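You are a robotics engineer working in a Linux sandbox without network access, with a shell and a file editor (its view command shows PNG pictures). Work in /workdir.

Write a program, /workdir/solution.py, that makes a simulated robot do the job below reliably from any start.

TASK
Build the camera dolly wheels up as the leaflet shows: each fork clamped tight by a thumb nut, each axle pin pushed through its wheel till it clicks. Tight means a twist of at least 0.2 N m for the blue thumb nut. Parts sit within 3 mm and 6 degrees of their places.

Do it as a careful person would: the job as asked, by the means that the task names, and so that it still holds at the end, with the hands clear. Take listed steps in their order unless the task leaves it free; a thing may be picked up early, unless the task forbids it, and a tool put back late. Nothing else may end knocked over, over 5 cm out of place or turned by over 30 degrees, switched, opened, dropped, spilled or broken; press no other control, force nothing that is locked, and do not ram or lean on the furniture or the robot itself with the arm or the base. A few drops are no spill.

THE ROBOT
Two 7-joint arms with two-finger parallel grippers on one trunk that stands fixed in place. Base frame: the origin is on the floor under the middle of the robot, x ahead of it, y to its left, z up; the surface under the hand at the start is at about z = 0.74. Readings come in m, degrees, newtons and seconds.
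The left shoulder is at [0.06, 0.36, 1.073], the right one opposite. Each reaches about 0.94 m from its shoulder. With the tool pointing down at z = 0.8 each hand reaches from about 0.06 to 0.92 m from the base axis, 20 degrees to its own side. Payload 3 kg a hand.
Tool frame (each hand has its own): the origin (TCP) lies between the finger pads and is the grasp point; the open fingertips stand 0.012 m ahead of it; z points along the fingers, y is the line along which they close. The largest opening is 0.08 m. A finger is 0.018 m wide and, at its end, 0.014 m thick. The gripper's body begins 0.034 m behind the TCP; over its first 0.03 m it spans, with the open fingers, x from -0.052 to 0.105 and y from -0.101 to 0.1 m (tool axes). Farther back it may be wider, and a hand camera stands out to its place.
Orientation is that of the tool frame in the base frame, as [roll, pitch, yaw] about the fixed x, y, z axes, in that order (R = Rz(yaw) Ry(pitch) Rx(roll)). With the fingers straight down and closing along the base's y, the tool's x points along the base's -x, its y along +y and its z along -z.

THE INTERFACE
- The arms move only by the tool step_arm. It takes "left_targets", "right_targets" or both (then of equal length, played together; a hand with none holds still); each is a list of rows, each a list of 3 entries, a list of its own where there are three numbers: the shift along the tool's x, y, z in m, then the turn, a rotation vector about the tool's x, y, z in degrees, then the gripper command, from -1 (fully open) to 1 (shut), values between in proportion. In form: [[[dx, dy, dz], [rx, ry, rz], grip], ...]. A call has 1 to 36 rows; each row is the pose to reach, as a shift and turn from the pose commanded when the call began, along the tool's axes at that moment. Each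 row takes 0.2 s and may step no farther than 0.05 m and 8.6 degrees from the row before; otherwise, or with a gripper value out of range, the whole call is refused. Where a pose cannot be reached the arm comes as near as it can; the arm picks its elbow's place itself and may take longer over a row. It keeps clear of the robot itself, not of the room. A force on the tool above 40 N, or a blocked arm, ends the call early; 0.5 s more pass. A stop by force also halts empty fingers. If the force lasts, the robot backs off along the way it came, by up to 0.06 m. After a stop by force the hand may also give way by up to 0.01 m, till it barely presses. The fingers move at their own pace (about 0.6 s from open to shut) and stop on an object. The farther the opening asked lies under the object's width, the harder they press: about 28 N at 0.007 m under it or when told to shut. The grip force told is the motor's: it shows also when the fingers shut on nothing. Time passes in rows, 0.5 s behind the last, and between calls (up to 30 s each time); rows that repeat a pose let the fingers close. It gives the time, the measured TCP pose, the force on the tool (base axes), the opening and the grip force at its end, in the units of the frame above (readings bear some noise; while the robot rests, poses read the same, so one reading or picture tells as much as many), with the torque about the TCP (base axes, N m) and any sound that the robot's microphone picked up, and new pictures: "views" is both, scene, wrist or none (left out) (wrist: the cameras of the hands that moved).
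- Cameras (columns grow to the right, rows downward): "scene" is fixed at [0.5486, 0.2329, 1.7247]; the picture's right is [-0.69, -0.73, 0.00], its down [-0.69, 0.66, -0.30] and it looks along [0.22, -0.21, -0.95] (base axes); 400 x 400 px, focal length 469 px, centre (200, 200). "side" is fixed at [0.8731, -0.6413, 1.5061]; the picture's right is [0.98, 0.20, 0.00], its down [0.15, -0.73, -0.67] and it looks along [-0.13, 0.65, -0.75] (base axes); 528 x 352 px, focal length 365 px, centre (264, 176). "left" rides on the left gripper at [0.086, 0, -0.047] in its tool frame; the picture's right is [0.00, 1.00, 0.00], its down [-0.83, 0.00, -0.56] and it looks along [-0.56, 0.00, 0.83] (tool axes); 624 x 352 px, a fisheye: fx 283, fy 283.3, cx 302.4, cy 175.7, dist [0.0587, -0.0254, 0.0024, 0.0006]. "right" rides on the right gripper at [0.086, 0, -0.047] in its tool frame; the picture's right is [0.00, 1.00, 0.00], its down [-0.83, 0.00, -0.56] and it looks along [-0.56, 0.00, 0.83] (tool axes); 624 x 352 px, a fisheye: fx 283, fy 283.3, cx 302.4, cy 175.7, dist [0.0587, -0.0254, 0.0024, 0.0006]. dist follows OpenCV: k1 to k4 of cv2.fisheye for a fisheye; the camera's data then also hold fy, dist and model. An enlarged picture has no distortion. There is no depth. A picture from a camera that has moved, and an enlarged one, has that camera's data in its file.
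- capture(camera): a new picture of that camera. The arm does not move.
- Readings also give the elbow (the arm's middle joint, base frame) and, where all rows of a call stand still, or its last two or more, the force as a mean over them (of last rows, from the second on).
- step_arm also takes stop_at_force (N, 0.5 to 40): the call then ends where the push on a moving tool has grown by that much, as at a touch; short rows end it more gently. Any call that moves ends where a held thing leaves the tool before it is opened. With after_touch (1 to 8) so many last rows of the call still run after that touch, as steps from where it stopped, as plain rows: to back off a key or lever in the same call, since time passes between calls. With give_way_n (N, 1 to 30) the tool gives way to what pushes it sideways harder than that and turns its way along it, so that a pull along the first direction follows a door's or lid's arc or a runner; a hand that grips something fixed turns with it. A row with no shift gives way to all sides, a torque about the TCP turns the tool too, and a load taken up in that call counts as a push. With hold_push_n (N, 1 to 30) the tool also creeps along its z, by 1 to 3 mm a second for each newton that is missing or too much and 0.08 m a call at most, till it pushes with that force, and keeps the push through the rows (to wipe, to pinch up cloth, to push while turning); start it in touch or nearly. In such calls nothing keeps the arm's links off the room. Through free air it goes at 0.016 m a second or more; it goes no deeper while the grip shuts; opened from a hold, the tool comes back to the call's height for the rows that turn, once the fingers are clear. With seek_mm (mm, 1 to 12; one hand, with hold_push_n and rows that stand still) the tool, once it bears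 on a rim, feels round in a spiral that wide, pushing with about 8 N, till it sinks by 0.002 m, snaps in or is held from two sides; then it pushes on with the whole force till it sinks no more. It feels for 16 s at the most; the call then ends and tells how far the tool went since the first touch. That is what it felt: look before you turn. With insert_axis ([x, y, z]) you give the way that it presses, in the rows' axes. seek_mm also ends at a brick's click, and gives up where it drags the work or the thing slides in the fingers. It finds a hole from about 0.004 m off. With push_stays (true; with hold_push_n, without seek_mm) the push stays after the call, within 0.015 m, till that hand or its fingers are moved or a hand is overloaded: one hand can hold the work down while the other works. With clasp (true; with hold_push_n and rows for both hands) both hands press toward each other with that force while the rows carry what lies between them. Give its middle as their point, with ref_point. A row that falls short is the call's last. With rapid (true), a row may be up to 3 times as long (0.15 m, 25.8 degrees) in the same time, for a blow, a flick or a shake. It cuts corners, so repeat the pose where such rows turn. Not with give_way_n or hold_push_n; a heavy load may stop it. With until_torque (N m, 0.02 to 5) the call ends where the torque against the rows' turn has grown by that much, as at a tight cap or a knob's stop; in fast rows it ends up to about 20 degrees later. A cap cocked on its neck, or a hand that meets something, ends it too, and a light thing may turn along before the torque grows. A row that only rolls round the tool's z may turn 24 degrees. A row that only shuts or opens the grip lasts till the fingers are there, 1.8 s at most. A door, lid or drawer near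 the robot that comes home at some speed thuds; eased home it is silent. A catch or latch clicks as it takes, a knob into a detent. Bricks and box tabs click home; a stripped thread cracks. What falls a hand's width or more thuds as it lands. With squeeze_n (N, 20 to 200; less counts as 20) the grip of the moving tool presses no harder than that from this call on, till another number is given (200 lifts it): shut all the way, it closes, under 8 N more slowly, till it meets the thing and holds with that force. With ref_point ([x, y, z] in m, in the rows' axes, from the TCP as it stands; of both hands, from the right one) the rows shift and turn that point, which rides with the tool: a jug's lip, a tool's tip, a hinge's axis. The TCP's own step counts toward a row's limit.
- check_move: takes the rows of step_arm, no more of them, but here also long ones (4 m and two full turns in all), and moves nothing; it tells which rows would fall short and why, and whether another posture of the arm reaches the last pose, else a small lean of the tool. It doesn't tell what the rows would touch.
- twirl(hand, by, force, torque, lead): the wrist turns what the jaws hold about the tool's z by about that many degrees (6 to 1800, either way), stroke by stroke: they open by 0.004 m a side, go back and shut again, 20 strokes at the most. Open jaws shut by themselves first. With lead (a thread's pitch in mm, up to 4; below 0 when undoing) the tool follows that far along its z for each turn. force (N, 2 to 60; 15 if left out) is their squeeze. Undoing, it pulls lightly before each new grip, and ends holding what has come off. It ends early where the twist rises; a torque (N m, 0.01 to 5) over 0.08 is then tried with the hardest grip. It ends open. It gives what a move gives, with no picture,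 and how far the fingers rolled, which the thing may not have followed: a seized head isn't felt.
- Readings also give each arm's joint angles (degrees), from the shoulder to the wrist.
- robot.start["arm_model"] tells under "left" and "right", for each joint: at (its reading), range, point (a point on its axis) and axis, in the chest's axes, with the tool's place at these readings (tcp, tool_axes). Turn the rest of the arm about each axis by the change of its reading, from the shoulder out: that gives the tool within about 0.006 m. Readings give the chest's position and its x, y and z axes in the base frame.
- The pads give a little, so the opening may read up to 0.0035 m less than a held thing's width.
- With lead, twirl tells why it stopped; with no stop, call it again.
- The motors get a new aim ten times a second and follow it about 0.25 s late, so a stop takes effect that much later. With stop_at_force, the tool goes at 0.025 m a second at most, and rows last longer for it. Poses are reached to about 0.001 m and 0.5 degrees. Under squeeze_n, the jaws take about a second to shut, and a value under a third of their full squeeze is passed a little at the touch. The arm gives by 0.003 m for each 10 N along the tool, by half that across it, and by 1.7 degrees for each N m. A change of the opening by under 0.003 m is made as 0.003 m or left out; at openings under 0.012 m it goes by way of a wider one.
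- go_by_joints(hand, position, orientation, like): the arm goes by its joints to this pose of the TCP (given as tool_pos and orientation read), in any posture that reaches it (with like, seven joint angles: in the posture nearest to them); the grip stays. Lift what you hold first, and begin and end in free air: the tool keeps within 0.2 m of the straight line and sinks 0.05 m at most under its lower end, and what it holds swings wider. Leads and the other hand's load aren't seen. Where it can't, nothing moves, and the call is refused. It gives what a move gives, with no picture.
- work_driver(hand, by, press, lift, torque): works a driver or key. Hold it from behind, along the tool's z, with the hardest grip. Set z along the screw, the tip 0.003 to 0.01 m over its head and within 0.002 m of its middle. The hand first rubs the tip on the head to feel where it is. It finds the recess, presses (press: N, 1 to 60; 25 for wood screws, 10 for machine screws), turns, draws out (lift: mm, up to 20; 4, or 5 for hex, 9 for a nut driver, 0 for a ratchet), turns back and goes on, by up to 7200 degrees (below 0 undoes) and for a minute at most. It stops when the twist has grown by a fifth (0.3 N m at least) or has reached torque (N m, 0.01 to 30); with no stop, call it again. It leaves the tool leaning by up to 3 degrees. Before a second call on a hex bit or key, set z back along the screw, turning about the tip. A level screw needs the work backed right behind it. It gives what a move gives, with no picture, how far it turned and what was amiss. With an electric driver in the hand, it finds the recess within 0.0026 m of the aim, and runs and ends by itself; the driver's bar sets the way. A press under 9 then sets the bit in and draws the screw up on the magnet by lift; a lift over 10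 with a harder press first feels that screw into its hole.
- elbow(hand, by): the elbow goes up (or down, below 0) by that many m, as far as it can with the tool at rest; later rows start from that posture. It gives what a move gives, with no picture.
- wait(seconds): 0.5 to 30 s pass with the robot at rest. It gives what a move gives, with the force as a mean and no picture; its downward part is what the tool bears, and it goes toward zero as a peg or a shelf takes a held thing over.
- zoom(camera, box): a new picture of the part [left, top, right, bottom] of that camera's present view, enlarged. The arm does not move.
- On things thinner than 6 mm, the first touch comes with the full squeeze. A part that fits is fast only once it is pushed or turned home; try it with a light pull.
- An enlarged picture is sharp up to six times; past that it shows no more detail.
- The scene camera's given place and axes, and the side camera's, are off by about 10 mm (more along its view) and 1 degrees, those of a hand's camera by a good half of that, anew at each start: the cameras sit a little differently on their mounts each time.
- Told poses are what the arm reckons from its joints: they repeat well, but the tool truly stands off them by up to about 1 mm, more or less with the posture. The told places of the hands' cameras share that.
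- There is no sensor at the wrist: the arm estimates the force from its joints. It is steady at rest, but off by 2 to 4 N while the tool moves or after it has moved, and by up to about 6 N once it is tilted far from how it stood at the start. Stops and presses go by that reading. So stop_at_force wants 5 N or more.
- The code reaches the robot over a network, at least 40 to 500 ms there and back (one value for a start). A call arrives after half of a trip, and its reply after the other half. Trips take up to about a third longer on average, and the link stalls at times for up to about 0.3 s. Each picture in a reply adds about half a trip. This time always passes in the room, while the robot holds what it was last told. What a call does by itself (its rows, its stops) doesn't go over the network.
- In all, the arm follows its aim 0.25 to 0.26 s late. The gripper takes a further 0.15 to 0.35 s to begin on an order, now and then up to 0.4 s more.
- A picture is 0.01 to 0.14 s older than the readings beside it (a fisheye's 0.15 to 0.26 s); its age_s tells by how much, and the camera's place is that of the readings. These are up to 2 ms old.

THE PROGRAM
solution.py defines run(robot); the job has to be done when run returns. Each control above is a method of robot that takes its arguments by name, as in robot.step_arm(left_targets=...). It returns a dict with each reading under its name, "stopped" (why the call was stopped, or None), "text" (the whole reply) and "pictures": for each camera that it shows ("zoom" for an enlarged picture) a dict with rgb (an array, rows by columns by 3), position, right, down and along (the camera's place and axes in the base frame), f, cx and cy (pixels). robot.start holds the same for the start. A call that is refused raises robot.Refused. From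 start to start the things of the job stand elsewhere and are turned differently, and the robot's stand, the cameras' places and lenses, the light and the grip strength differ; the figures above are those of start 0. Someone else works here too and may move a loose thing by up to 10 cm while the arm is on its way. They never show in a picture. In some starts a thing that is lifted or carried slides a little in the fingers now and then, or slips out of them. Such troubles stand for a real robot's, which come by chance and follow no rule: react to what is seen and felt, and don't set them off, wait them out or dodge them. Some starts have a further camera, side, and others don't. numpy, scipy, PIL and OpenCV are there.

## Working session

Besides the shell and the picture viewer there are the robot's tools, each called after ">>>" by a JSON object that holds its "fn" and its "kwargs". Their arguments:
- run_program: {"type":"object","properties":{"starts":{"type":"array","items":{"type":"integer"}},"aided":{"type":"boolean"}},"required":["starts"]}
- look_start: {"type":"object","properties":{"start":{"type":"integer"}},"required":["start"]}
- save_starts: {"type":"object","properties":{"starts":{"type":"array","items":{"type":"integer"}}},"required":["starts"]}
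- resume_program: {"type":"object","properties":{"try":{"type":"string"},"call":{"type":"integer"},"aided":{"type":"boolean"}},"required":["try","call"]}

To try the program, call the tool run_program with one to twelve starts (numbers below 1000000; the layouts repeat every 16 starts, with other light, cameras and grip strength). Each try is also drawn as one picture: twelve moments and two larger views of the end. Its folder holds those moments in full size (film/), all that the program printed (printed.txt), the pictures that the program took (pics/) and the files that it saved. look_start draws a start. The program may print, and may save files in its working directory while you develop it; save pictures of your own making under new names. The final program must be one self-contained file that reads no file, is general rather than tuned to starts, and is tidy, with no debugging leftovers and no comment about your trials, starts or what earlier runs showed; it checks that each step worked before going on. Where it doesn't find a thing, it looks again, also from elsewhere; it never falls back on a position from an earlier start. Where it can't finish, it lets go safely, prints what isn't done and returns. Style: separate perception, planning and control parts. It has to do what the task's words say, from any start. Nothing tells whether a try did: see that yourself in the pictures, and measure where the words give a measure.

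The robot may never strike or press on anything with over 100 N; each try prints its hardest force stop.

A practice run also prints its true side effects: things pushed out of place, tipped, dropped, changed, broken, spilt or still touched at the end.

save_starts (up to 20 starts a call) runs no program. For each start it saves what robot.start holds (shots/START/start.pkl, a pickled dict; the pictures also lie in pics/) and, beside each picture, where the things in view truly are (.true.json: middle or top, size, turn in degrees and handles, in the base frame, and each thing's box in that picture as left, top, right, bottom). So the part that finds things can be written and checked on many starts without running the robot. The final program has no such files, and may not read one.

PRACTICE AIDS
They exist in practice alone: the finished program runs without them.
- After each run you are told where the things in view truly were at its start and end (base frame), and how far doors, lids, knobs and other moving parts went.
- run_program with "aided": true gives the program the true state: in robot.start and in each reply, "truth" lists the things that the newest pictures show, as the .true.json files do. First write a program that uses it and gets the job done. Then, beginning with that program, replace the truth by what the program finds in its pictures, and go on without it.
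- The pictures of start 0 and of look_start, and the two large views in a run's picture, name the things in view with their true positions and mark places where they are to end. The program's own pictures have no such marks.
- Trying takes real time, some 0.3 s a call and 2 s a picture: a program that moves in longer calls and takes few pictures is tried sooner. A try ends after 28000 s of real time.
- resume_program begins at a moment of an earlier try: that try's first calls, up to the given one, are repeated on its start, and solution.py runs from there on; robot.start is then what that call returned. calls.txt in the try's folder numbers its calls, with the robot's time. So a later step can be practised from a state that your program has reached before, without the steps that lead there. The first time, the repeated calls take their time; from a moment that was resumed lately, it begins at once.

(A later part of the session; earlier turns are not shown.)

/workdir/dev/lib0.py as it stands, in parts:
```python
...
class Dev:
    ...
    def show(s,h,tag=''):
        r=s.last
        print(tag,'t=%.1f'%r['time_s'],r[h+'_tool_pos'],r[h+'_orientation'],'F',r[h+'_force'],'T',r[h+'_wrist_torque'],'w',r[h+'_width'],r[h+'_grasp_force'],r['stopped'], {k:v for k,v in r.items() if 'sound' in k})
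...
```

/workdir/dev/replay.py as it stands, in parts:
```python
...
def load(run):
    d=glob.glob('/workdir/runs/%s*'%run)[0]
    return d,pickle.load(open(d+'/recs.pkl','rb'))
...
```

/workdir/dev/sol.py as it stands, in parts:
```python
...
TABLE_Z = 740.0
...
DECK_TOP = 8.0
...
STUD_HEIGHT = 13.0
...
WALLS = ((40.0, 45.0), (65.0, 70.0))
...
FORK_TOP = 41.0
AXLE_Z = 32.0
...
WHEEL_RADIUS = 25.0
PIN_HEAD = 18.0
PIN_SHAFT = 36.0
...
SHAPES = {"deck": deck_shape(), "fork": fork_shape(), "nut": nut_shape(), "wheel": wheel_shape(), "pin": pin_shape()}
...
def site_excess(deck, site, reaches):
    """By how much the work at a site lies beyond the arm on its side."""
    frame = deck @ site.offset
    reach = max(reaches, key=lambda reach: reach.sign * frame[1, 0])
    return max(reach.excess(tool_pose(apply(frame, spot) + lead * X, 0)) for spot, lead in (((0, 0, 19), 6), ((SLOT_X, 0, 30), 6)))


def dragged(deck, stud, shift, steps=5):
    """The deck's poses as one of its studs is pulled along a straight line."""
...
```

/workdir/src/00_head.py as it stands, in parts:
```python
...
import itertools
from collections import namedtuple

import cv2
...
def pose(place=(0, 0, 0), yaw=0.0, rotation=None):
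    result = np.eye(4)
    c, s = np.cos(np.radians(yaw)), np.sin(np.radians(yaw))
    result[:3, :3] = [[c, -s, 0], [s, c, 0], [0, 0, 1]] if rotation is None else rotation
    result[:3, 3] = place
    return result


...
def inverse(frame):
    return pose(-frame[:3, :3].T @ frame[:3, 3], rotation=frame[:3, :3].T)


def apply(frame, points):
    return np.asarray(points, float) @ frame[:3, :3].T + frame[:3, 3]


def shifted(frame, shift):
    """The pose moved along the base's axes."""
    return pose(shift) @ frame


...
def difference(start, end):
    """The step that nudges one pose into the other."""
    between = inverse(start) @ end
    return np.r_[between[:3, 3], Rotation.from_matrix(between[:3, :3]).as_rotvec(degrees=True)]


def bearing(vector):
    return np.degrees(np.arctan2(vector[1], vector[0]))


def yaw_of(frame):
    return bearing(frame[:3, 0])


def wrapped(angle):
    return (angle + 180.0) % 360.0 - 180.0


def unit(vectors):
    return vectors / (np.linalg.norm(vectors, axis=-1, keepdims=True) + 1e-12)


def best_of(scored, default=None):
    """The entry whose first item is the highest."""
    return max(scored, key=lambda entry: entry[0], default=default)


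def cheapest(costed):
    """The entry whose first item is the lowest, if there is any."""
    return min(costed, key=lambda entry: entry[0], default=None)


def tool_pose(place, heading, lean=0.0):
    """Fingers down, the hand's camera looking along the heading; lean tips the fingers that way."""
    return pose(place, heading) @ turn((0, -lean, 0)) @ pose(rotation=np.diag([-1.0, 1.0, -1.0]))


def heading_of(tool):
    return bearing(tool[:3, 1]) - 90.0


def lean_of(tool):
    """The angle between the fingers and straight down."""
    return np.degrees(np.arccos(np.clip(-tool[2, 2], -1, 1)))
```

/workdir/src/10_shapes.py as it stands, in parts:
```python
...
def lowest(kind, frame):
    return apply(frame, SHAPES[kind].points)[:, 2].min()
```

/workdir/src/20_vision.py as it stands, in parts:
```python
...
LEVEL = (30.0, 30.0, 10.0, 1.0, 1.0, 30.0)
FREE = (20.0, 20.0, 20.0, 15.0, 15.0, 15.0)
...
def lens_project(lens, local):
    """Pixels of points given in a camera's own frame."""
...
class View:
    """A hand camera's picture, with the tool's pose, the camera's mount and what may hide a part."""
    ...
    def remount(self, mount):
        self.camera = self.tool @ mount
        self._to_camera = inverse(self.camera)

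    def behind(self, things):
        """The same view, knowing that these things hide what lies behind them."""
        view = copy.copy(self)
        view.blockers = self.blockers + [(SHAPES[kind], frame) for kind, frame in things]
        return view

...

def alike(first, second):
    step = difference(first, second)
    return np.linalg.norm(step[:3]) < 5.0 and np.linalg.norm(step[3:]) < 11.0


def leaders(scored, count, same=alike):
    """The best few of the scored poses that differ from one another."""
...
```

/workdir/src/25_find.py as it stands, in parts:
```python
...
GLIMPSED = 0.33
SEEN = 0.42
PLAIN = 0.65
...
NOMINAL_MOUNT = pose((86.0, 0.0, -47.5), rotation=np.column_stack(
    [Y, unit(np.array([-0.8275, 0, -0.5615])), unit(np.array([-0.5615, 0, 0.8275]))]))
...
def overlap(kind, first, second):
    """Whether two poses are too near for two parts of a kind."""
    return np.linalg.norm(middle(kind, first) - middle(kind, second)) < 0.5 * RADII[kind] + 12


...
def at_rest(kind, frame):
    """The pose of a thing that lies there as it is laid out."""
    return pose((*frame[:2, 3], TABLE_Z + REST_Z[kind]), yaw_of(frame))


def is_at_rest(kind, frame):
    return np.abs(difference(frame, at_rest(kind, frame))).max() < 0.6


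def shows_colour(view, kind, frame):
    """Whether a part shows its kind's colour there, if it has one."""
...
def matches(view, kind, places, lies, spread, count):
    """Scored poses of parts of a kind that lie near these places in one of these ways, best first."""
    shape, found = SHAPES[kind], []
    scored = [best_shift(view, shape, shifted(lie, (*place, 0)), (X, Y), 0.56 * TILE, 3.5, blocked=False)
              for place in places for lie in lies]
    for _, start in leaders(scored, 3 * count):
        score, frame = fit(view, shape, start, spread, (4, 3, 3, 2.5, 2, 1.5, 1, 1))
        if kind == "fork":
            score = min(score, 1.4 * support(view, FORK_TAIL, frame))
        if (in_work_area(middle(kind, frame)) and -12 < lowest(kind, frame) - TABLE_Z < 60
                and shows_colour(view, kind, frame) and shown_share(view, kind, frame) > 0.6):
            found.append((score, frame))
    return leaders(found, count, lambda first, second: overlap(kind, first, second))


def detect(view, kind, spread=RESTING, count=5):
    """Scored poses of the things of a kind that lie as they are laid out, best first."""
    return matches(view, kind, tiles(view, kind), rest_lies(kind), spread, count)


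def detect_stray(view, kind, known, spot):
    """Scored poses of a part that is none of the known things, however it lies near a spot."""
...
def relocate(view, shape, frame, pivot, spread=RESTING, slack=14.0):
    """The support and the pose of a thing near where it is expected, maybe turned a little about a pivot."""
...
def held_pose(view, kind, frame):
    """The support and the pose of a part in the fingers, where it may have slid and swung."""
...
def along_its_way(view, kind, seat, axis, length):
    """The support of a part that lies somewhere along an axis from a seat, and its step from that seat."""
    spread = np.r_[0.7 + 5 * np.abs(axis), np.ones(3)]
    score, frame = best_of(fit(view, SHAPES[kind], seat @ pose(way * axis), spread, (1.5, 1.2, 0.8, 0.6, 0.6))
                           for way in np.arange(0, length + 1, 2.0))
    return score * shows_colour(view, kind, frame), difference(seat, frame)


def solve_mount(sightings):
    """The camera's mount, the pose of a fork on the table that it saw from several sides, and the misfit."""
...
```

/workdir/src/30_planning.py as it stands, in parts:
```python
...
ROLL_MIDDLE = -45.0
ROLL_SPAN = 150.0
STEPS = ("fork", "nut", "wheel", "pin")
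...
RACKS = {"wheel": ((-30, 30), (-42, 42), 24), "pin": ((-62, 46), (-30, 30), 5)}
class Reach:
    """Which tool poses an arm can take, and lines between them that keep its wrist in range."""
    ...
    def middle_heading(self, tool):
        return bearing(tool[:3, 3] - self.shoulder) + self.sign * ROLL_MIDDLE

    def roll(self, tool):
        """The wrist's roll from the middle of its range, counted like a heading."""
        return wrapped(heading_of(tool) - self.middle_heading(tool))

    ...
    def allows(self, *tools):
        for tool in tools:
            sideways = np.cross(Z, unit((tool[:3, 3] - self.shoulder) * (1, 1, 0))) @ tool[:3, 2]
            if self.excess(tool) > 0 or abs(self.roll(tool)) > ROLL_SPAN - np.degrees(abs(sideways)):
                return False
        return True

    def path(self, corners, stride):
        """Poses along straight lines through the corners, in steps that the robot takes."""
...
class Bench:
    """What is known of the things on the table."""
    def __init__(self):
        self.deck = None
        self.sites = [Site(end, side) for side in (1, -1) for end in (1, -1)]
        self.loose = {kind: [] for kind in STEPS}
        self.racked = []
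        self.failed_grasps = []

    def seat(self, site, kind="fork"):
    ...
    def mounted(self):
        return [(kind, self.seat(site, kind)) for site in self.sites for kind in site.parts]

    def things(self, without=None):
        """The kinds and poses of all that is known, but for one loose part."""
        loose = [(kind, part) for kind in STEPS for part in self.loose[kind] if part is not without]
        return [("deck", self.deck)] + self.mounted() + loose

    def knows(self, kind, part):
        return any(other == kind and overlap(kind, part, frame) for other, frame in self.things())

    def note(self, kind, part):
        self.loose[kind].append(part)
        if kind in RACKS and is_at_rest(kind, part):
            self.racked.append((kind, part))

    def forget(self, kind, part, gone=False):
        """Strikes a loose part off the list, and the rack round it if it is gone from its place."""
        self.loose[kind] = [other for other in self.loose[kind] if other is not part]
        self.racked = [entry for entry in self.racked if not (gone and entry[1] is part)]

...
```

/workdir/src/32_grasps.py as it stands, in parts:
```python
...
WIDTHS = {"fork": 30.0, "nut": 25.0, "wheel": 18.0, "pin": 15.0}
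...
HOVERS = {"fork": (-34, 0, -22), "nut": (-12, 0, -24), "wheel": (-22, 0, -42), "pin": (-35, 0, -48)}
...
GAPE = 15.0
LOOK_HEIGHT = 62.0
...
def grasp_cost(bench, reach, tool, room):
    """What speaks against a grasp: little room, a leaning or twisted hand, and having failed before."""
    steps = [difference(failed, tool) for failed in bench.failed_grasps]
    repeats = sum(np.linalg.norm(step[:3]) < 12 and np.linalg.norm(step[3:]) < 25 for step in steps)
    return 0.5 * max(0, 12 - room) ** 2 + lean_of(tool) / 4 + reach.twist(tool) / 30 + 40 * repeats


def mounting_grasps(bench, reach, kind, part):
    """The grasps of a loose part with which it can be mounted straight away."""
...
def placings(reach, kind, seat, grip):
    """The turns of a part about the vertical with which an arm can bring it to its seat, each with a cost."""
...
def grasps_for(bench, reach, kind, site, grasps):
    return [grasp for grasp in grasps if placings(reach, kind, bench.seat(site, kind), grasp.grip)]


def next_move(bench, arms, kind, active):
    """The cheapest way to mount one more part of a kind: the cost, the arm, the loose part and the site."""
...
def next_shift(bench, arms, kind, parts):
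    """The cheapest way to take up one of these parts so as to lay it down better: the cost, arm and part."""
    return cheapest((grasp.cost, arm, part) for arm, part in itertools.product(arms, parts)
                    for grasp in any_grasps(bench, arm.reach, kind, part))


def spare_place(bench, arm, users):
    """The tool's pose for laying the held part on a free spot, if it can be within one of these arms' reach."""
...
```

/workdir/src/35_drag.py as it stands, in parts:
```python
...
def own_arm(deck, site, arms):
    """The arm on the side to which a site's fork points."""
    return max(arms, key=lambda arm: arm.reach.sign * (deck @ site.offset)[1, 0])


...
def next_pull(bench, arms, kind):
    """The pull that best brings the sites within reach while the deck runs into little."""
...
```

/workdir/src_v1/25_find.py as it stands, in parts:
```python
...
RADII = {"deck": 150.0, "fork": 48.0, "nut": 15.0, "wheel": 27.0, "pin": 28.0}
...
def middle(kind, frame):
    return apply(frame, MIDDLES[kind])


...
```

```bash
cd /workdir && rm -rf .git && cat > src/40_control.py <<'EOF'
# ----------------------------------------------------------------------------------------------
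# Control
# ----------------------------------------------------------------------------------------------

CLEAR_Z = 811.0
FULL_OPENING = 80.0
TOUCH_N = 8.0

Load = namedtuple("Load", "kind grip width")


class Mishap(Exception):
    """A step went wrong in a way that a fresh look and another go may mend."""


class Arm:
    """One arm with its gripper and its camera."""

    def __init__(self, robot, side):
        self.robot, self.side = robot, side
        self.reach = Reach(1 if side == "left" else -1)
        self.lens = robot.start["pictures"][side]
        self.mount = NOMINAL_MOUNT
        self.grip = -1.0
        self.load = None
        self._read(robot.start)
        self.came_from = self.tool

    def _read(self, reply):
        rotation = Rotation.from_euler("xyz", reply[self.side + "_orientation"], degrees=True).as_matrix()
        self.tool = pose(1000 * np.array(reply[self.side + "_tool_pos"]), rotation=rotation)
        self.width = 1000 * reply[self.side + "_width"]
        self.squeeze = reply[self.side + "_grasp_force"]
        self.wrist = reply[self.side + "_joint angles"][6]
        self.stopped, self.text = reply.get("stopped"), reply.get("text", "")

    def _call(self, control, **arguments):
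        try:
            return getattr(self.robot, control)(**arguments)
        except self.robot.Refused as refusal:
            raise Mishap(f"the robot refused a call: {refusal}") from refusal

    def play(self, steps, **options):
        """Runs one call of steps, each from the pose commanded now; true if nothing stopped it."""
        rows = [[np.divide(step[:3], 1000).tolist(), np.array(step[3:], float).tolist(), self.grip] for step in steps]
        self.came_from = self.tool
        self._read(self._call("step_arm", **{self.side + "_targets": rows}, views="none", **options))
        if self.load and self.width < 4:
            kind, self.load = self.load.kind, None
            raise Mishap(f"a {kind} slipped from the fingers")
        return not self.stopped

    def follow(self, poses, **options):
        """Runs through poses and comes to rest at the last; true if nothing stopped it."""
        poses, start = list(poses) + [poses[-1]], self.tool
        for first in range(0, len(poses), 20):
            batch = poses[first:first + 20]
            if not self.play([difference(start, frame) for frame in batch], **options):
                return False
            start = batch[-1]
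        return True

    def move(self, *targets, stride=35.0):
        """Straight lines through free air."""
        if not self.follow(self.reach.path([self.tool, *targets], min(stride, 25.0) if self.load else stride)):
            raise Mishap(f"the {self.side} arm was stopped: {self.stopped}")
        if not within(self.tool, targets[-1], 9.0, 6.0):
            raise Mishap(f"the {self.side} arm fell short of its aim")

    def hang(self, tool):
        """How far the fingers, or what they hold, reach below the tool's point."""
        bottom = lowest(self.load.kind, tool @ inverse(self.load.grip)) if self.load else np.inf
        return max(20.0, tool[2, 3] - bottom)

    def travel(self, target, height=CLEAR_Z):
        """Up till everything passes over a height, across, and down to the target."""
        ends = [] if within(self.tool, target, 15.0, 20.0) else [self.tool, target]
        self.move(*[shifted(end, max(0.0, height + self.hang(end) - end[2, 3]) * Z) for end in ends], target)

    def feel(self, target, force=TOUCH_N):
        """Slowly along a line till the target or a touch; how far short of the target it ended."""
        self.follow(self.reach.path([self.tool, target], 4.0), stop_at_force=force)
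        return np.linalg.norm(target[:3, 3] - self.tool[:3, 3])

    def seek(self):
        """Feels round for a hole with what the fingers hold."""
        self.play([np.zeros(6)] * 2, hold_push_n=TOUCH_N, seek_mm=3)

    def lift(self, height):
        self.move(shifted(self.tool, height * Z), stride=15.0)

    def preshape(self, opening):
        """Sets the opening that the jaws take during the next move."""
        self.grip = float(np.clip(1 - 2 * opening / FULL_OPENING, -1, 1))

    def jaws(self, opening, **options):
        self.preshape(opening)
        self.play([np.zeros(6)] * 2, **options)

    def let_go(self):
        """Opens just enough and draws the fingers back."""
        self.load = None
        self.jaws(max(self.width + 10, 20))
        self.move(self.tool @ pose(-40 * Z), stride=15.0)

    def roll_left(self, way):
        """How far the wrist can still roll, clockwise (1) or back (-1)."""
        return ROLL_SPAN + way * self.reach.sign * (self.wrist - ROLL_MIDDLE)

    def screw(self, angle, advance):
        """Rolls the hand about its fingers while it advances along them."""
        count = max(1, int(np.ceil(abs(angle) / 22)))
        if not self.play([np.array([0, 0, advance, 0, 0, angle]) * (k + 1) / count for k in range(count)]):
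            raise Mishap(f"the {self.side} arm was stopped: {self.stopped}")

    def tighten(self, torque):
        """Turns what is between the jaws a little; whether the twist rose to the torque."""
        self._read(self._call("twirl", hand=self.side, by=60, force=60, torque=torque))
        self.preshape(self.width)
        return "rose to the torque" in self.text

    def park(self):
        self.travel(tool_pose((520, 400 * self.reach.sign, 960), 0), height=880)

    def aimed(self, point, distance, heading, lean):
        """The tool pose from which the camera looks straight at a point; headings count toward the other arm."""
        tool = tool_pose((0, 0, 0), -self.reach.sign * heading, lean)
        return shifted(tool, point - apply(tool @ self.mount, distance * Z))

    def look(self, point, radius):
        """An enlarged view of what lies within a radius of a point."""
        local = apply(inverse(self.tool @ self.mount), point)
        size = np.array(self.lens["rgb"].shape[1::-1])
        half = int(np.clip(self.lens["f"] * np.arctan2(radius, np.linalg.norm(local)), 50, size[1] // 2 - 1))
        centre = np.clip(lens_project(self.lens, local).astype(int), half, size - half)
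        reply = self._call("zoom", camera=self.side, box=np.r_[centre - half, centre + half].tolist())
        return View(reply["pictures"]["zoom"], self.tool, self.mount, self.width)


EOF
cat > src/50_lookout.py <<'EOF'
# ----------------------------------------------------------------------------------------------
# The job: looking
# ----------------------------------------------------------------------------------------------

# A view is given by the hand's heading and lean, and maybe by the camera's distance.
VIEW_ANGLES = ((0, -10), (65, -5), (-30, 0), (135, -8), (25, 12))
CALIBRATION_VIEWS = ((0, 0, 150), (90, -25, 240), (180, 0, 150), (100, 10, 170), (20, -25, 200))
OVERVIEWS = ((745, 0, 0, -14), (700, 50, 60, -8), (790, -40, -35, -5))
STATIONS = {"left": (270.0, 20.0), "right": (-330.0, -80.0)}
SWEEP = [np.array([x, y, TABLE_Z]) for x in (650, 830) for y in range(-420, 421, 140)]
FOUND = 0.5

# The axis along which each kind of part goes to its seat, and how far from it the part may still be.
WAYS = {"nut": (Z, 9), "wheel": (Z, 4), "pin": (X, 28)}


class Lookout:
    """Takes the hands' cameras about and keeps the bench up to date with what they show."""

    def __init__(self, arms, bench):
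        self.arms, self.bench = arms, bench
        self.active = arms[0]
        self.angles = deque(VIEW_ANGLES)

    def use(self, arm):
        """Clears the table for one arm."""
        if arm is not self.active:
            self.active.park()
        self.active = arm
        return arm

    def look_down(self, point, distance, radius):
        """A view of a spot, each time from another side, by the hand in use if that one gets there."""
        others = [arm for arm in self.arms if arm is not self.active and not self.active.load]
        self.angles.rotate(-1)
        for arm, angles in itertools.product([self.active] + others, self.angles):
            tool = arm.aimed(point, distance, *angles)
            if arm.reach.allows(tool) and arm.reach.sign * tool[1, 3] > -190:
                if not arm.load:
                    arm.preshape(FULL_OPENING)
                self.use(arm).travel(tool)
                return arm.look(point, radius)
        return None

    def overview(self, arm, variant):
        """Wide views of an arm's half of the table, from the outside inward."""
        x, aside, heading, lean = OVERVIEWS[variant % len(OVERVIEWS)]
        views = []
        for y in STATIONS[arm.side]:
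            point = np.array([x, y + aside * arm.reach.sign, TABLE_Z])
            self.use(arm).travel(arm.aimed(point, 340, heading, lean))
            views.append(arm.look(point, 200))
        return views

    def calibrate(self, arm, fork):
        """Finds how the hand's camera is mounted, from a fork seen from several sides."""
        sightings, misfit = [], 0.0
        for heading, lean, distance in CALIBRATION_VIEWS:
            point = middle("fork", fork)
            tool = arm.aimed(point, distance, heading, lean)
            if misfit <= 0.6 and arm.reach.allows(tool):
                arm.travel(tool)
                view = arm.look(point, 65)
                score, seen = relocate(view, SHAPES["fork"], fork, point, FREE, slack=18)
                if score >= FOUND:
                    sightings.append((view, seen))
                    arm.mount, fork, misfit = solve_mount(sightings)
        if len(sightings) < 4 or misfit > 0.6:
            arm.mount = NOMINAL_MOUNT
        return arm.mount is not NOMINAL_MOUNT

    def calibrated_overview(self, arm):
        for variant in range(5):
            views = self.overview(arm, variant)
            found = (detect(view, "fork", LEVEL, 3) for view in views[::-1])
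            forks = next(filter(None, ([fork for score, fork in each if score >= FOUND] for each in found)), [])
            if forks and self.calibrate(arm, forks[variant // 2 % len(forks)]):
                for view in views:
                    view.remount(arm.mount)
                return views
        raise Mishap(f"the {arm.side} camera could not be calibrated")

    def survey(self):
        """Calibrates both cameras and finds the deck and the loose parts."""
        for arm in self.arms[::-1]:
            arm.park()
        views = [view for arm in self.arms for view in self.calibrated_overview(arm)]
        if not any(self.note_deck(view, FOUND) for view in views[::-2]):
            self.find_deck()
        for kind in STEPS:
            found = [entry for view in views for entry in detect(view, kind) if entry[0] >= SEEN]
            for _, part in leaders(found, len(self.bench.sites), partial(overlap, kind)):
                self.bench.note(kind, at_rest(kind, part))

    def note_deck(self, view, least):
        score, deck = best_of(detect(view, "deck", count=2), (0, None))
        if score >= least:
            before = 90 if self.bench.deck is None else yaw_of(self.bench.deck)
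            self.bench.deck = at_rest("deck", deck) @ pose(yaw=180 * (abs(wrapped(yaw_of(deck) - before)) > 90))
        return score >= least

    def find_deck(self):
        point = np.array([770.0, -30.0, TABLE_Z]) if self.bench.deck is None else self.bench.deck[:3, 3]
        for distance in (320, 340, 380, 400, 420):
            view = self.look_down(point, distance, 220)
            if view and self.note_deck(view, GLIMPSED):
                return
        raise Mishap("the deck was not found")

    def search(self, kind, spots):
        """Looks for a missing part near these spots, then all over the table; whether it was found."""
        bench = self.bench
        for spot in spots + sorted(SWEEP, key=lambda place: np.linalg.norm(place - spots[0])):
            point = np.r_[np.clip(spot[:2], (610, -440), (880, 440)), TABLE_Z + 15]
            view = self.look_down(point, 230, 135)
            found = detect_stray(view, kind, bench.things(), point) if view else []
            score, part = best_of([(score - 0.06 * bench.letdowns(kind, part), part) for score, part in found
                                   if not bench.knows(kind, part)], (0, None))
            if score >= FOUND:
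                bench.note(kind, part)
                return True
        return False

    def refind(self, arm, kind, part):
        """The pose of a loose part from close by."""
        bench, shape, point = self.bench, SHAPES[kind], middle(kind, part)
        bench.forget(kind, part, gone=True)
        view = arm.look(point, RADII[kind] + 20).behind(bench.things())
        score, seen = relocate(view, shape, part, point) if is_at_rest(kind, part) else (0, None)
        if score < PLAIN:
            free_score, free = relocate(view, shape, part, point, FREE)
            score, seen = (free_score, free) if free_score > score + 0.1 else (score, seen)
        if score < SEEN or not shows_colour(view, kind, seen):
            bench.vanished.append((kind, part))
            raise Mishap(f"a {kind} is no longer where it was")
        bench.loose[kind].append(seen)
        bench.note_rack(kind, seen)
        return seen

    def locate_site(self, view, site):
        """Renews the deck's pose from a close view of one of its sites; whether the view shows that."""
        bench, seat = self.bench, self.bench.seat(site)
        view = view.behind([(kind, frame) for kind, frame in bench.mounted() if not np.allclose(frame, seat)])
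        if site.parts:
            score, fork = relocate(view, SHAPES["fork"], seat, seat[:3, 3])
            deck, least = fork @ inverse(site.offset), SEEN
        else:
            (score, deck), least = relocate(view, site.landmarks, bench.deck, seat[:3, 3]), GLIMPSED
        if score >= least:
            stud = np.r_[apply(deck, site.offset[:3, 3])[:2], TABLE_Z + DECK_TOP]
            bench.deck = pose(stud, yaw_of(deck)) @ pose(-site.offset[:3, 3])
        return score >= least

    def locate_load_and_site(self, arm, site):
        """Renews the grip on the held part and the pose of the site below; whether that was seen."""
        kind, part = arm.load.kind, arm.tool @ inverse(arm.load.grip)
        view = arm.look((apply(self.bench.seat(site), (30, 0, 10)) + middle(kind, part)) / 2, 78)
        score, part = held_pose(view, kind, part)
        if score < GLIMPSED or abs(arm.width - arm.load.width) > 3:
            raise Mishap(f"the {kind} does not sit in the fingers")
        arm.load = arm.load._replace(grip=inverse(part) @ arm.tool)
        if not self.locate_site(view.behind([(kind, part)]), site):
            return False
        if kind == "pin" and not shows_colour(view, "wheel", self.bench.seat(site, "wheel")):
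            site.parts.pop()
            raise Mishap(f"the wheel is gone from the {site.name} site")
        return True

    def pin_depth(self, arm, site):
        """How deep the held pin is in its fork, which may have been pushed along instead."""
        seat, pin = self.bench.seat(site, "wheel"), arm.tool @ inverse(arm.load.grip)
        view = arm.look(seat[:3, 3], 60).behind([("pin", pin)])
        score, step = along_its_way(view, "wheel", seat, -X, 24)
        proud = difference(self.bench.seat(site, "pin"), pin)[0] - (step[0] if score >= SEEN else 0)
        return PIN_SHAFT - proud

    def inspect(self, arm, site, kind):
        """Looks down on a site for the part that was set on; the step by which it lies from its seat."""
        bench = self.bench
        tools = [(abs(heading), bench.seat(site) @ tool_pose((35, -15 * np.sign(heading), 95), heading))
                 for heading in (90, -90, 60, -60)]
        tools.sort(key=lambda entry: (-entry[0], abs(arm.reach.roll(entry[1]) - arm.reach.roll(arm.tool))))
        for tool in filter(arm.reach.allows, (tool for _, tool in tools)):
            arm.travel(tool)
            view, seat, score = arm.look(apply(bench.seat(site), (40, 0, 22)), 70), bench.seat(site, kind), 0
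            if kind == "fork":
                score, fork = relocate(view.behind(bench.mounted()), SHAPES[kind], seat, seat[:3, 3], FREE)
                step = difference(seat, fork)
            elif self.locate_site(view.behind([(kind, seat)]), site):
                score, step = along_its_way(view.behind(bench.mounted()), kind, bench.seat(site, kind), *WAYS[kind])
            if score >= SEEN:
                return step
        raise Mishap(f"no {kind} is seen at the {site.name} site")


EOF
rm src/50_job.py; cat > src/60_job.py <<'EOF'
# ----------------------------------------------------------------------------------------------
# The job: handling
# ----------------------------------------------------------------------------------------------

HOVER_CHANGES = ((0, 0, 0), (-6, 14, -8), (6, -14, -16), (0, 0, -25))
THREAD_PITCH = 1.25
ADVANCE_PER_TURN = 1.05
NUT_GRIP_Z = 21.0
NUT_SQUEEZE_N = 35
TIGHT_NM = 0.22


class Fitter:
    """Takes parts up and mounts them."""

    def __init__(self, lookout):
        self.lookout, self.bench = lookout, lookout.bench

    def grab(self, arm, tool, width, name):
        """Goes down round a thing and shuts the fingers on it."""
        arm.move(tool @ pose(-28 * Z))
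        if arm.feel(tool) > 3 and arm.feel(tool) > 3:
            raise Mishap(f"the fingers met something on the way to a {name}")
        arm.jaws(0)
        if abs(arm.width - width) > 4:
            raise Mishap(f"the fingers missed a {name}")

    def take(self, arm, kind, part, choices):
        """Takes a loose part up by the best of the grasps that a function lists for its pose."""
        grasp = cheapest(choices(part))
        for _ in range(3):
            arm.preshape(grasp.width + GAPE)
            self.lookout.use(arm).travel(grasp.tool @ pose(-LOOK_HEIGHT * Z))
            part = self.lookout.refind(arm, kind, part)
            planned, grasp = grasp, cheapest(choices(part))
            if not grasp:
                raise Mishap(f"a {kind} cannot be grasped as it lies")
            if within(planned.tool, grasp.tool, 10.0, 20.0):
                break
        else:
            arm.preshape(grasp.width + GAPE)
            arm.travel(grasp.tool @ pose(-LOOK_HEIGHT * Z))
        self.bench.failed_grasps.append(grasp.tool)
        self.grab(arm, grasp.tool, grasp.width, kind)
        self.bench.failed_grasps.pop()
        self.bench.forget(kind, part)
        arm.load = Load(kind, grasp.grip, grasp.width)
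        arm.lift(32)

    def lay_down(self, arm):
        """Lays the held part on a free spot of the table."""
        bench = self.bench
        users = [own_arm(bench.deck, site, self.lookout.arms) for site in bench.sites if arm.load.kind not in site.parts]
        place = spare_place(bench, arm, users)
        if not place:
            raise Mishap(f"there is no room to lay a {arm.load.kind} down")
        arm.travel(shifted(place[1], 25 * Z))
        arm.feel(shifted(place[1], -4 * Z))
        arm.let_go()

    def bring(self, arm, site):
        """Carries the held part near its site and looks at both; the tool's pose that would seat the part."""
        bench, kind = self.bench, arm.load.kind
        for attempt, change in enumerate(HOVER_CHANGES):
            placing = cheapest(placings(arm.reach, kind, bench.seat(site, kind), arm.load.grip))
            if not placing:
                raise Mishap(f"the {site.name} site is out of reach")
            spin = pose(yaw=placing[1])
            arm.travel(bench.seat(site, kind) @ spin @ arm.load.grip @ pose(np.add(HOVERS[kind], change)))
            if self.lookout.locate_load_and_site(arm, site):
                tool = bench.seat(site, kind) @ spin @ arm.load.grip
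                if lean_of(tool) > 12:
                    raise Mishap(f"the {kind} has swung in the fingers")
                return tool
            if attempt % 2 == 0:
                self.lookout.find_deck()
        if site.parts == ["fork"]:
            site.parts.pop()
        raise Mishap(f"the {site.name} site was not seen")

    def set_down(self, arm, site, rest, start, allowance, seek=False):
        """Lowers the held part from a height over where it is to rest till it bears there."""
        for _ in range(3):
            tool = shifted(self.bring(arm, site), rest * Z)
            arm.move(shifted(tool, (start + 6) * Z))
            arm.move(shifted(tool, start * Z))
            arm.feel(shifted(tool, -4 * Z))
            if seek and arm.tool[2, 3] - tool[2, 3] > allowance:
                arm.seek()
            if arm.tool[2, 3] - tool[2, 3] <= allowance:
                return
            arm.lift(tool[2, 3] + start + 6 - arm.tool[2, 3])
        raise Mishap(f"the {arm.load.kind} does not go into its seat at the {site.name} site")

    def place_fork(self, arm, site):
        self.set_down(arm, site, 0, STUD_HEIGHT + 2, 1.8, seek=True)

    def finish_fork(self, arm, site):
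        step = np.abs(self.lookout.inspect(arm, site, "fork"))
        if step[2] > 2 or step[3:5].max() > 2.5 or step[:2].max() > 6 or step[5] > 6:
            raise Mishap(f"the fork is not seated at the {site.name} site")

    def place_nut(self, arm, site):
        """Sets the nut on its stud and starts it on the thread."""
        self.set_down(arm, site, STUD_HEIGHT - NUT_SEAT_Z, 3, 1.8)
        stud, start = pose(self.bench.seat(site)[:3, 3]), shifted(arm.tool, -1.5 * Z)
        turns = [pose(-THREAD_PITCH * angle / 360 * Z, -angle) for angle in np.arange(0, max(arm.roll_left(1), 1), 7.5)]
        arm.follow([stud @ step @ inverse(stud) @ start for step in turns])

    def finish_nut(self, arm, site):
        tight = False
        for _ in range(5):
            height = self.lookout.inspect(arm, site, "nut")[2]
            if tight and height < 1.0:
                return
            tight = self.run_nut_down(arm, site, height)
        raise Mishap(f"the nut at the {site.name} site does not get tight")

    def run_nut_down(self, arm, site, height):
        """Turns a nut down from a height over its seat till the pads slip on it; whether it is tight then."""
        place = apply(self.bench.seat(site, "nut"), NUT_GRIP_Z * Z)
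        tool = tool_pose(place, arm.reach.middle_heading(pose(place)) + ROLL_SPAN - 5)
        opening, due = WIDTHS["nut"] + 7.5, 360 * (max(height, 0) / ADVANCE_PER_TURN + 0.4)
        arm.preshape(opening + 1)
        arm.travel(tool @ pose(-32 * Z))
        arm.jaws(opening + 1, squeeze_n=NUT_SQUEEZE_N)
        self.grab(arm, tool, WIDTHS["nut"], "nut")
        while due > 0:
            angle = arm.roll_left(1)
            arm.screw(angle, 1.0)
            due -= max(angle, 90)
            arm.jaws(opening)
            arm.screw(-arm.roll_left(-1) if due > 0 else -120, -1.0)
            if due > 0:
                arm.jaws(0)
                if abs(arm.width - WIDTHS["nut"]) > 4:
                    raise Mishap("the fingers lost a nut")
        arm.jaws(opening, squeeze_n=200)
        tight = arm.tighten(TIGHT_NM)
        arm.lift(40)
        return tight

    def place_wheel(self, arm, site):
        self.set_down(arm, site, 0, FORK_TOP + WHEEL_RADIUS - AXLE_Z + 2, 5)

    def finish_wheel(self, arm, site):
        if np.abs(self.lookout.inspect(arm, site, "wheel")[:3]).max() > 3:
            raise Mishap(f"the wheel does not lie in its fork at the {site.name} site")

    def place_pin(self, arm, site):
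        """Pushes the pin into fork and wheel from outside, as far as it slides freely."""
        for _ in range(3):
            tool, outward = self.bring(arm, site), self.bench.seat(site)[:3, 0]
            start = shifted(tool, (PIN_SHAFT + 10) * outward)
            arm.move(shifted(start, 45 * Z), start)
            arm.move(shifted(tool, (PIN_SHAFT + 3) * outward))
            arm.feel(shifted(tool, (PIN_SHAFT - 22) * outward), 15)
            if self.lookout.pin_depth(arm, site) >= 8:
                return
            arm.move(start, shifted(start, 45 * Z), stride=15.0)
        raise Mishap(f"the pin does not go into the fork at the {site.name} site")

    def finish_pin(self, arm, site):
        for _ in range(4):
            proud = self.lookout.inspect(arm, site, "pin")[0]
            if proud < 1.0:
                return
            self.squeeze_pin(arm, site, proud)
        raise Mishap(f"the pin at the {site.name} site does not click home")

    def squeeze_pin(self, arm, site, proud):
        """Presses a pin home between one finger on its head and one behind the fork."""
        seat = self.bench.seat(site)
        heading = 90 * np.sign(wrapped(heading_of(arm.tool) - yaw_of(seat)))
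        tool = seat @ tool_pose(((WALLS[0] + WALLS[-1] + PIN_HEAD + proud) / 2, 0, AXLE_Z + 16), heading)
        arm.jaws(FULL_OPENING, squeeze_n=200)
        arm.move(shifted(tool, 25 * Z))
        if arm.feel(tool) > 3 and arm.feel(tool) > 3:
            raise Mishap("the fingers met something on the way to a pin")
        arm.preshape(0)
        arm.follow([shifted(arm.tool, -share * proud / 2 * seat[:3, 0]) for share in (0, 0, 0.3, 0.6, 1, 1, 1, 1)])
        arm.jaws(0)
        arm.let_go()

    def draw_deck(self, pull):
        """Pulls the deck over the table by one of its studs or forks."""
        bench, arm, site = self.bench, self.lookout.use(pull.arm), pull.site
        arm.preshape(pull.width + GAPE + 3)
        arm.travel(bench.seat(site) @ pull.grip @ pose(-LOOK_HEIGHT * Z))
        if not self.lookout.locate_site(arm.look(apply(bench.seat(site), (25, 0, 10)), 75), site):
            raise Mishap("the deck is no longer where it was")
        self.grab(arm, bench.seat(site) @ pull.grip, pull.width, "stud")
        arm.move(shifted(arm.tool, pull.shift + 2 * unit(pull.shift)), stride=10.0)
        bench.deck = dragged(bench.deck, site, pull.shift)[-1]
        arm.let_go()
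        self.lookout.find_deck()


# ----------------------------------------------------------------------------------------------
# The job: the leaflet's steps in order
# ----------------------------------------------------------------------------------------------

PATIENCE = 16


class Job:
    def __init__(self, robot):
        self.arms = [Arm(robot, side) for side in ("left", "right")]
        self.bench = Bench()
        self.lookout = Lookout(self.arms, self.bench)
        self.fitter = Fitter(self.lookout)
        self.spots = [np.array([750.0, 0.0, TABLE_Z])]

    def note_spots(self):
        """Notes where the hand in use has just been, as the likeliest places of a part that goes missing."""
        here, before = (tool[:3, 3] for tool in (self.lookout.active.tool, self.lookout.active.came_from))
        self.spots = [here + min(50, np.linalg.norm(before - here)) * unit(before - here), here, (here + before) / 2]

    def mount(self, arm, kind, part, site):
        def choices(frame):
            return grasps_for(self.bench, arm.reach, kind, site, mounting_grasps(self.bench, arm.reach, kind, frame))

        self.fitter.take(arm, kind, part, choices)
        getattr(self.fitter, "place_" + kind)(arm, site)
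        arm.let_go()
        self.finish(arm, kind, site)

    def finish(self, arm, kind, site):
        site.begun = False
        getattr(self.fitter, "finish_" + kind)(self.lookout.use(arm), site)
        site.parts.append(kind)

    def shift(self, kind, parts):
        """Lays one of these parts down again: upright, out of the way and within reach."""
        plan = next_shift(self.bench, self.arms, kind, parts)
        if not plan:
            raise Mishap(f"no {kind} can be grasped")
        _, arm, part = plan
        self.fitter.take(arm, kind, part, partial(any_grasps, self.bench, arm.reach, kind))
        self.fitter.lay_down(arm)
        self.note_spots()

    def make_way(self, kind):
        """Draws the deck nearer if no site that is due is within reach, else lays a part down better."""
        bench, arms = self.bench, self.arms
        if all(site_excess(bench.deck, site, own_arm(bench.deck, site, arms)) > -3 for site in bench.due(kind)):
            pull = next_pull(bench, arms, kind)
            if not pull:
                raise Mishap("the deck cannot be drawn within reach")
            if pull.in_the_way:
                self.shift(pull.in_the_way[0][0], [pull.in_the_way[0][1]])
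            else:
                self.fitter.draw_deck(pull)
        else:
            awkward = [part for part in bench.loose[kind]
                       if not any(mounting_grasps(bench, arm.reach, kind, part) for arm in arms)]
            self.shift(kind, awkward or bench.loose[kind])

    def advance(self):
        """Does the one thing that is next; false if a part is nowhere to be found."""
        bench = self.bench
        for kind in filter(bench.lacks, STEPS):
            return self.lookout.search(kind, self.spots) or self.lookout.search(kind, self.spots)
        kind = next(filter(bench.due, STEPS))
        begun = [site for site in bench.due(kind) if site.begun]
        move = None if begun else next_move(bench, self.arms, kind, self.lookout.active)
        if begun:
            self.finish(own_arm(bench.deck, begun[0], self.arms), kind, begun[0])
        elif move:
            self.mount(move[1], kind, *move[2:])
        else:
            self.make_way(kind)
        return True

    def free_hand(self):
        """Lays down or lets go what the hand in use holds, and raises it."""
        arm = self.lookout.active
        if arm.load:
            arm.lift(max(0.0, CLEAR_Z + arm.hang(arm.tool) - arm.tool[2, 3]))
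            self.fitter.lay_down(arm)
            self.note_spots()
        elif arm.squeeze > 5 and arm.width > 4:
            arm.let_go()
        elif arm.tool[2, 3] < CLEAR_Z + 20:
            arm.move(arm.tool @ pose(-30 * Z), stride=15.0)

    def build(self):
        """Works through the steps for as long as it gets on."""
        shaken, most, idle = False, 0, 0
        while any(map(self.bench.due, STEPS)) and idle < PATIENCE:
            try:
                if shaken:
                    self.free_hand()
                    self.lookout.find_deck()
                shaken = False
                if not self.advance():
                    raise LookupError
            except Mishap as mishap:
                print(f"Looking again: {mishap}.")
                if not shaken:
                    self.note_spots()
                shaken = True
            count = len(self.bench.mounted())
            most, idle = max(most, count), 0 if count > most else idle + 1

    def withdraw(self):
        for action in (self.free_hand, self.lookout.active.park):
            try:
                action()
            except Mishap as mishap:
                print(f"While withdrawing, {mishap}.")


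def run(robot):
    job = Job(robot)
    try:
        job.lookout.survey()
        job.build()
    except Mishap as mishap:
        print(f"Giving up: {mishap}.")
    job.withdraw()
    for site in job.bench.sites:
        missing = [kind for kind in STEPS if kind not in site.parts]
        if missing:
            print(f"Not done at the {site.name} site: {', '.join(missing)}.")
EOF
python3 - <<'EOF'
import re
def sub(f,a,b):
    s=open(f).read(); assert s.count(a)==1,(f,a,s.count(a)); open(f,'w').write(s.replace(a,b))
sub('src/00_head.py',"from collections import namedtuple\n","from collections import deque, namedtuple\nfrom functools import partial\n")
sub('src/00_head.py',"def bearing(vector):",'''def within(first, second, distance, angle):
    step = difference(first, second)
    return np.linalg.norm(step[:3]) < distance and np.linalg.norm(step[3:]) < angle


def bearing(vector):''')
sub('src/20_vision.py','''def alike(first, second):
    step = difference(first, second)
    return np.linalg.norm(step[:3]) < 5.0 and np.linalg.norm(step[3:]) < 11.0


def leaders(scored, count, same=alike):''','''def leaders(scored, count, same=partial(within, distance=5.0, angle=11.0)):''')
sub('src/25_find.py',"lambda first, second: overlap(kind, first, second))","partial(overlap, kind))")
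sub('src/32_grasps.py','''    steps = [difference(failed, tool) for failed in bench.failed_grasps]
    repeats = sum(np.linalg.norm(step[:3]) < 12 and np.linalg.norm(step[3:]) < 25 for step in steps)
''','''    repeats = sum(within(failed, tool, 12.0, 25.0) for failed in bench.failed_grasps)
''')
sub('src/30_planning.py','''        self.failed_grasps = []
''','''        self.vanished = []
        self.failed_grasps = []
''')
sub('src/30_planning.py','''    def note(self, kind, part):
        self.loose[kind].append(part)
        if kind in RACKS and is_at_rest(kind, part):
            self.racked.append((kind, part))
''','''    def letdowns(self, kind, part):
        """How often a close look has not borne out a part that seemed to lie there."""
        return sum(other == kind and overlap(kind, part, frame) for other, frame in self.vanished)

    def note(self, kind, part):
        self.loose[kind].append(part)
        if kind in RACKS and is_at_rest(kind, part):
            self.racked.append((kind, part))

    def site_holding(self, kind, part):
        """The site on whose stud this nut sits or in whose fork this pin sticks, if any."""
        for site in self.due(kind) if kind in ("nut", "pin") else []:
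            seat, axis = self.seat(site, kind), 2 if kind == "nut" else 0
            offset = difference(seat, part)[:3]
            if (seat[:3, axis] @ part[:3, axis] > 0.95 and -6 < offset[axis] < (14 if kind == "nut" else 30)
                    and np.linalg.norm(np.delete(offset, axis)) < 8):
                return site
        return None
''')
sub('src/50_lookout.py','''        bench.loose[kind].append(seen)
        bench.note_rack(kind, seen)
''','''        bench.note(kind, seen)
''')
sub('src/50_lookout.py','''            if score >= FOUND:
                bench.note(kind, part)
                return True
''','''            if score >= FOUND:
                site = bench.site_holding(kind, part)
                if site:
                    site.begun = True
                else:
                    bench.note(kind, part)
                return True
''')
sub('src/60_job.py','''                if not self.advance():
                    raise LookupError
''','''                if not self.advance():
                    return
''')
EOF
./build.sh && python3 -c "import sys; sys.path.insert(0,'dev'); import sol" && awk 'length>120{print FILENAME": "FNR}' src/*.py; wc -l dev/sol.py; python3 -m pyflakes dev/sol.py 2>&1 | head; cat dev/t4.py; python3 -c "
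import json;print(json.load(open('shots/0/pics/000_scene.true.json'))['things'][:9:4])"
```

```text
src/60_job.py: 53
1773 dev/sol.py
python3.13: No module named pyflakes
from pv import *
import time,glob,json
def layout(k):
    T={}
    for f in glob.glob('/workdir/shots/%d/pics/*.true.json'%(k%16)):
        j=json.load(open(f)); j=j if isinstance(j,list) else j.get('things',j)
        for t in j: T[(t['name'],tuple(np.round(t['centre'],2)))]=t
    return list(T.values())
NAME=dict(deck='deck',fork='fork',nut='nut',wheel='dolly wheel',pin='pin')
if __name__=='__main__':
  for st in map(int,sys.argv[2:]):
    D=pickle.load(open('runs/015_start%d/survey.pkl'%st,'rb')); T=layout(st); out=[]
    for k,e in enumerate(D['L']):
        v=View(e['pic'],e['tool'],NOMINAL_MOUNT,e['width']); items=[]
        for kind in sys.argv[1].split(','):
            if kind=='deck' and k in(0,2): continue
            t=time.time(); R=detect(v,kind); s=''
            for sc,f in R:
                c=apply(f,[28 if kind=='fork' else -9 if kind=='pin' else 0,0,0])
                d=min(np.linalg.norm(c[:2]-1000*np.array(x['centre'][:2])) for x in T if NAME[kind] in x['name'])
                s+=' %s%.2f(%d)'%('*' if d<18 else '',sc,d)
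                if sc>.45: items.append((SHAPES[kind],f))
            if R: print(st,k,kind,'%.1fs'%(time.time()-t),s)
        out.append(draw(v,items))
    mont(out,'m%d.png'%(1+st%2),2,None)
[{'name': 'dolly deck', 'centre': [0.801, -0.048, 0.75], 'size': [0.25, 0.18, 0.021], 'yaw': -111.0, 'tilt': 0, 'foot_top_z': [0.74, 0.761], 'box': [145, 119, 275, 225]}, {'name': 'dolly wheel', 'centre': [0.886, 0.244, 0.771], 'size': [0.05, 0.05, 0.018], 'yaw': -153.0, 'tilt': 90, 'foot_top_z': [0.746, 0.796], 'box': [71, 220, 95, 236]}, {'name': 'dolly wheel', 'centre': [0.881, -0.326, 0.771], 'size': [0.05, 0.05, 0.018], 'yaw': -153.0, 'tilt': 90, 'foot_top_z': [0.746, 0.796], 'box': [260, 58, 281, 75]}]
```

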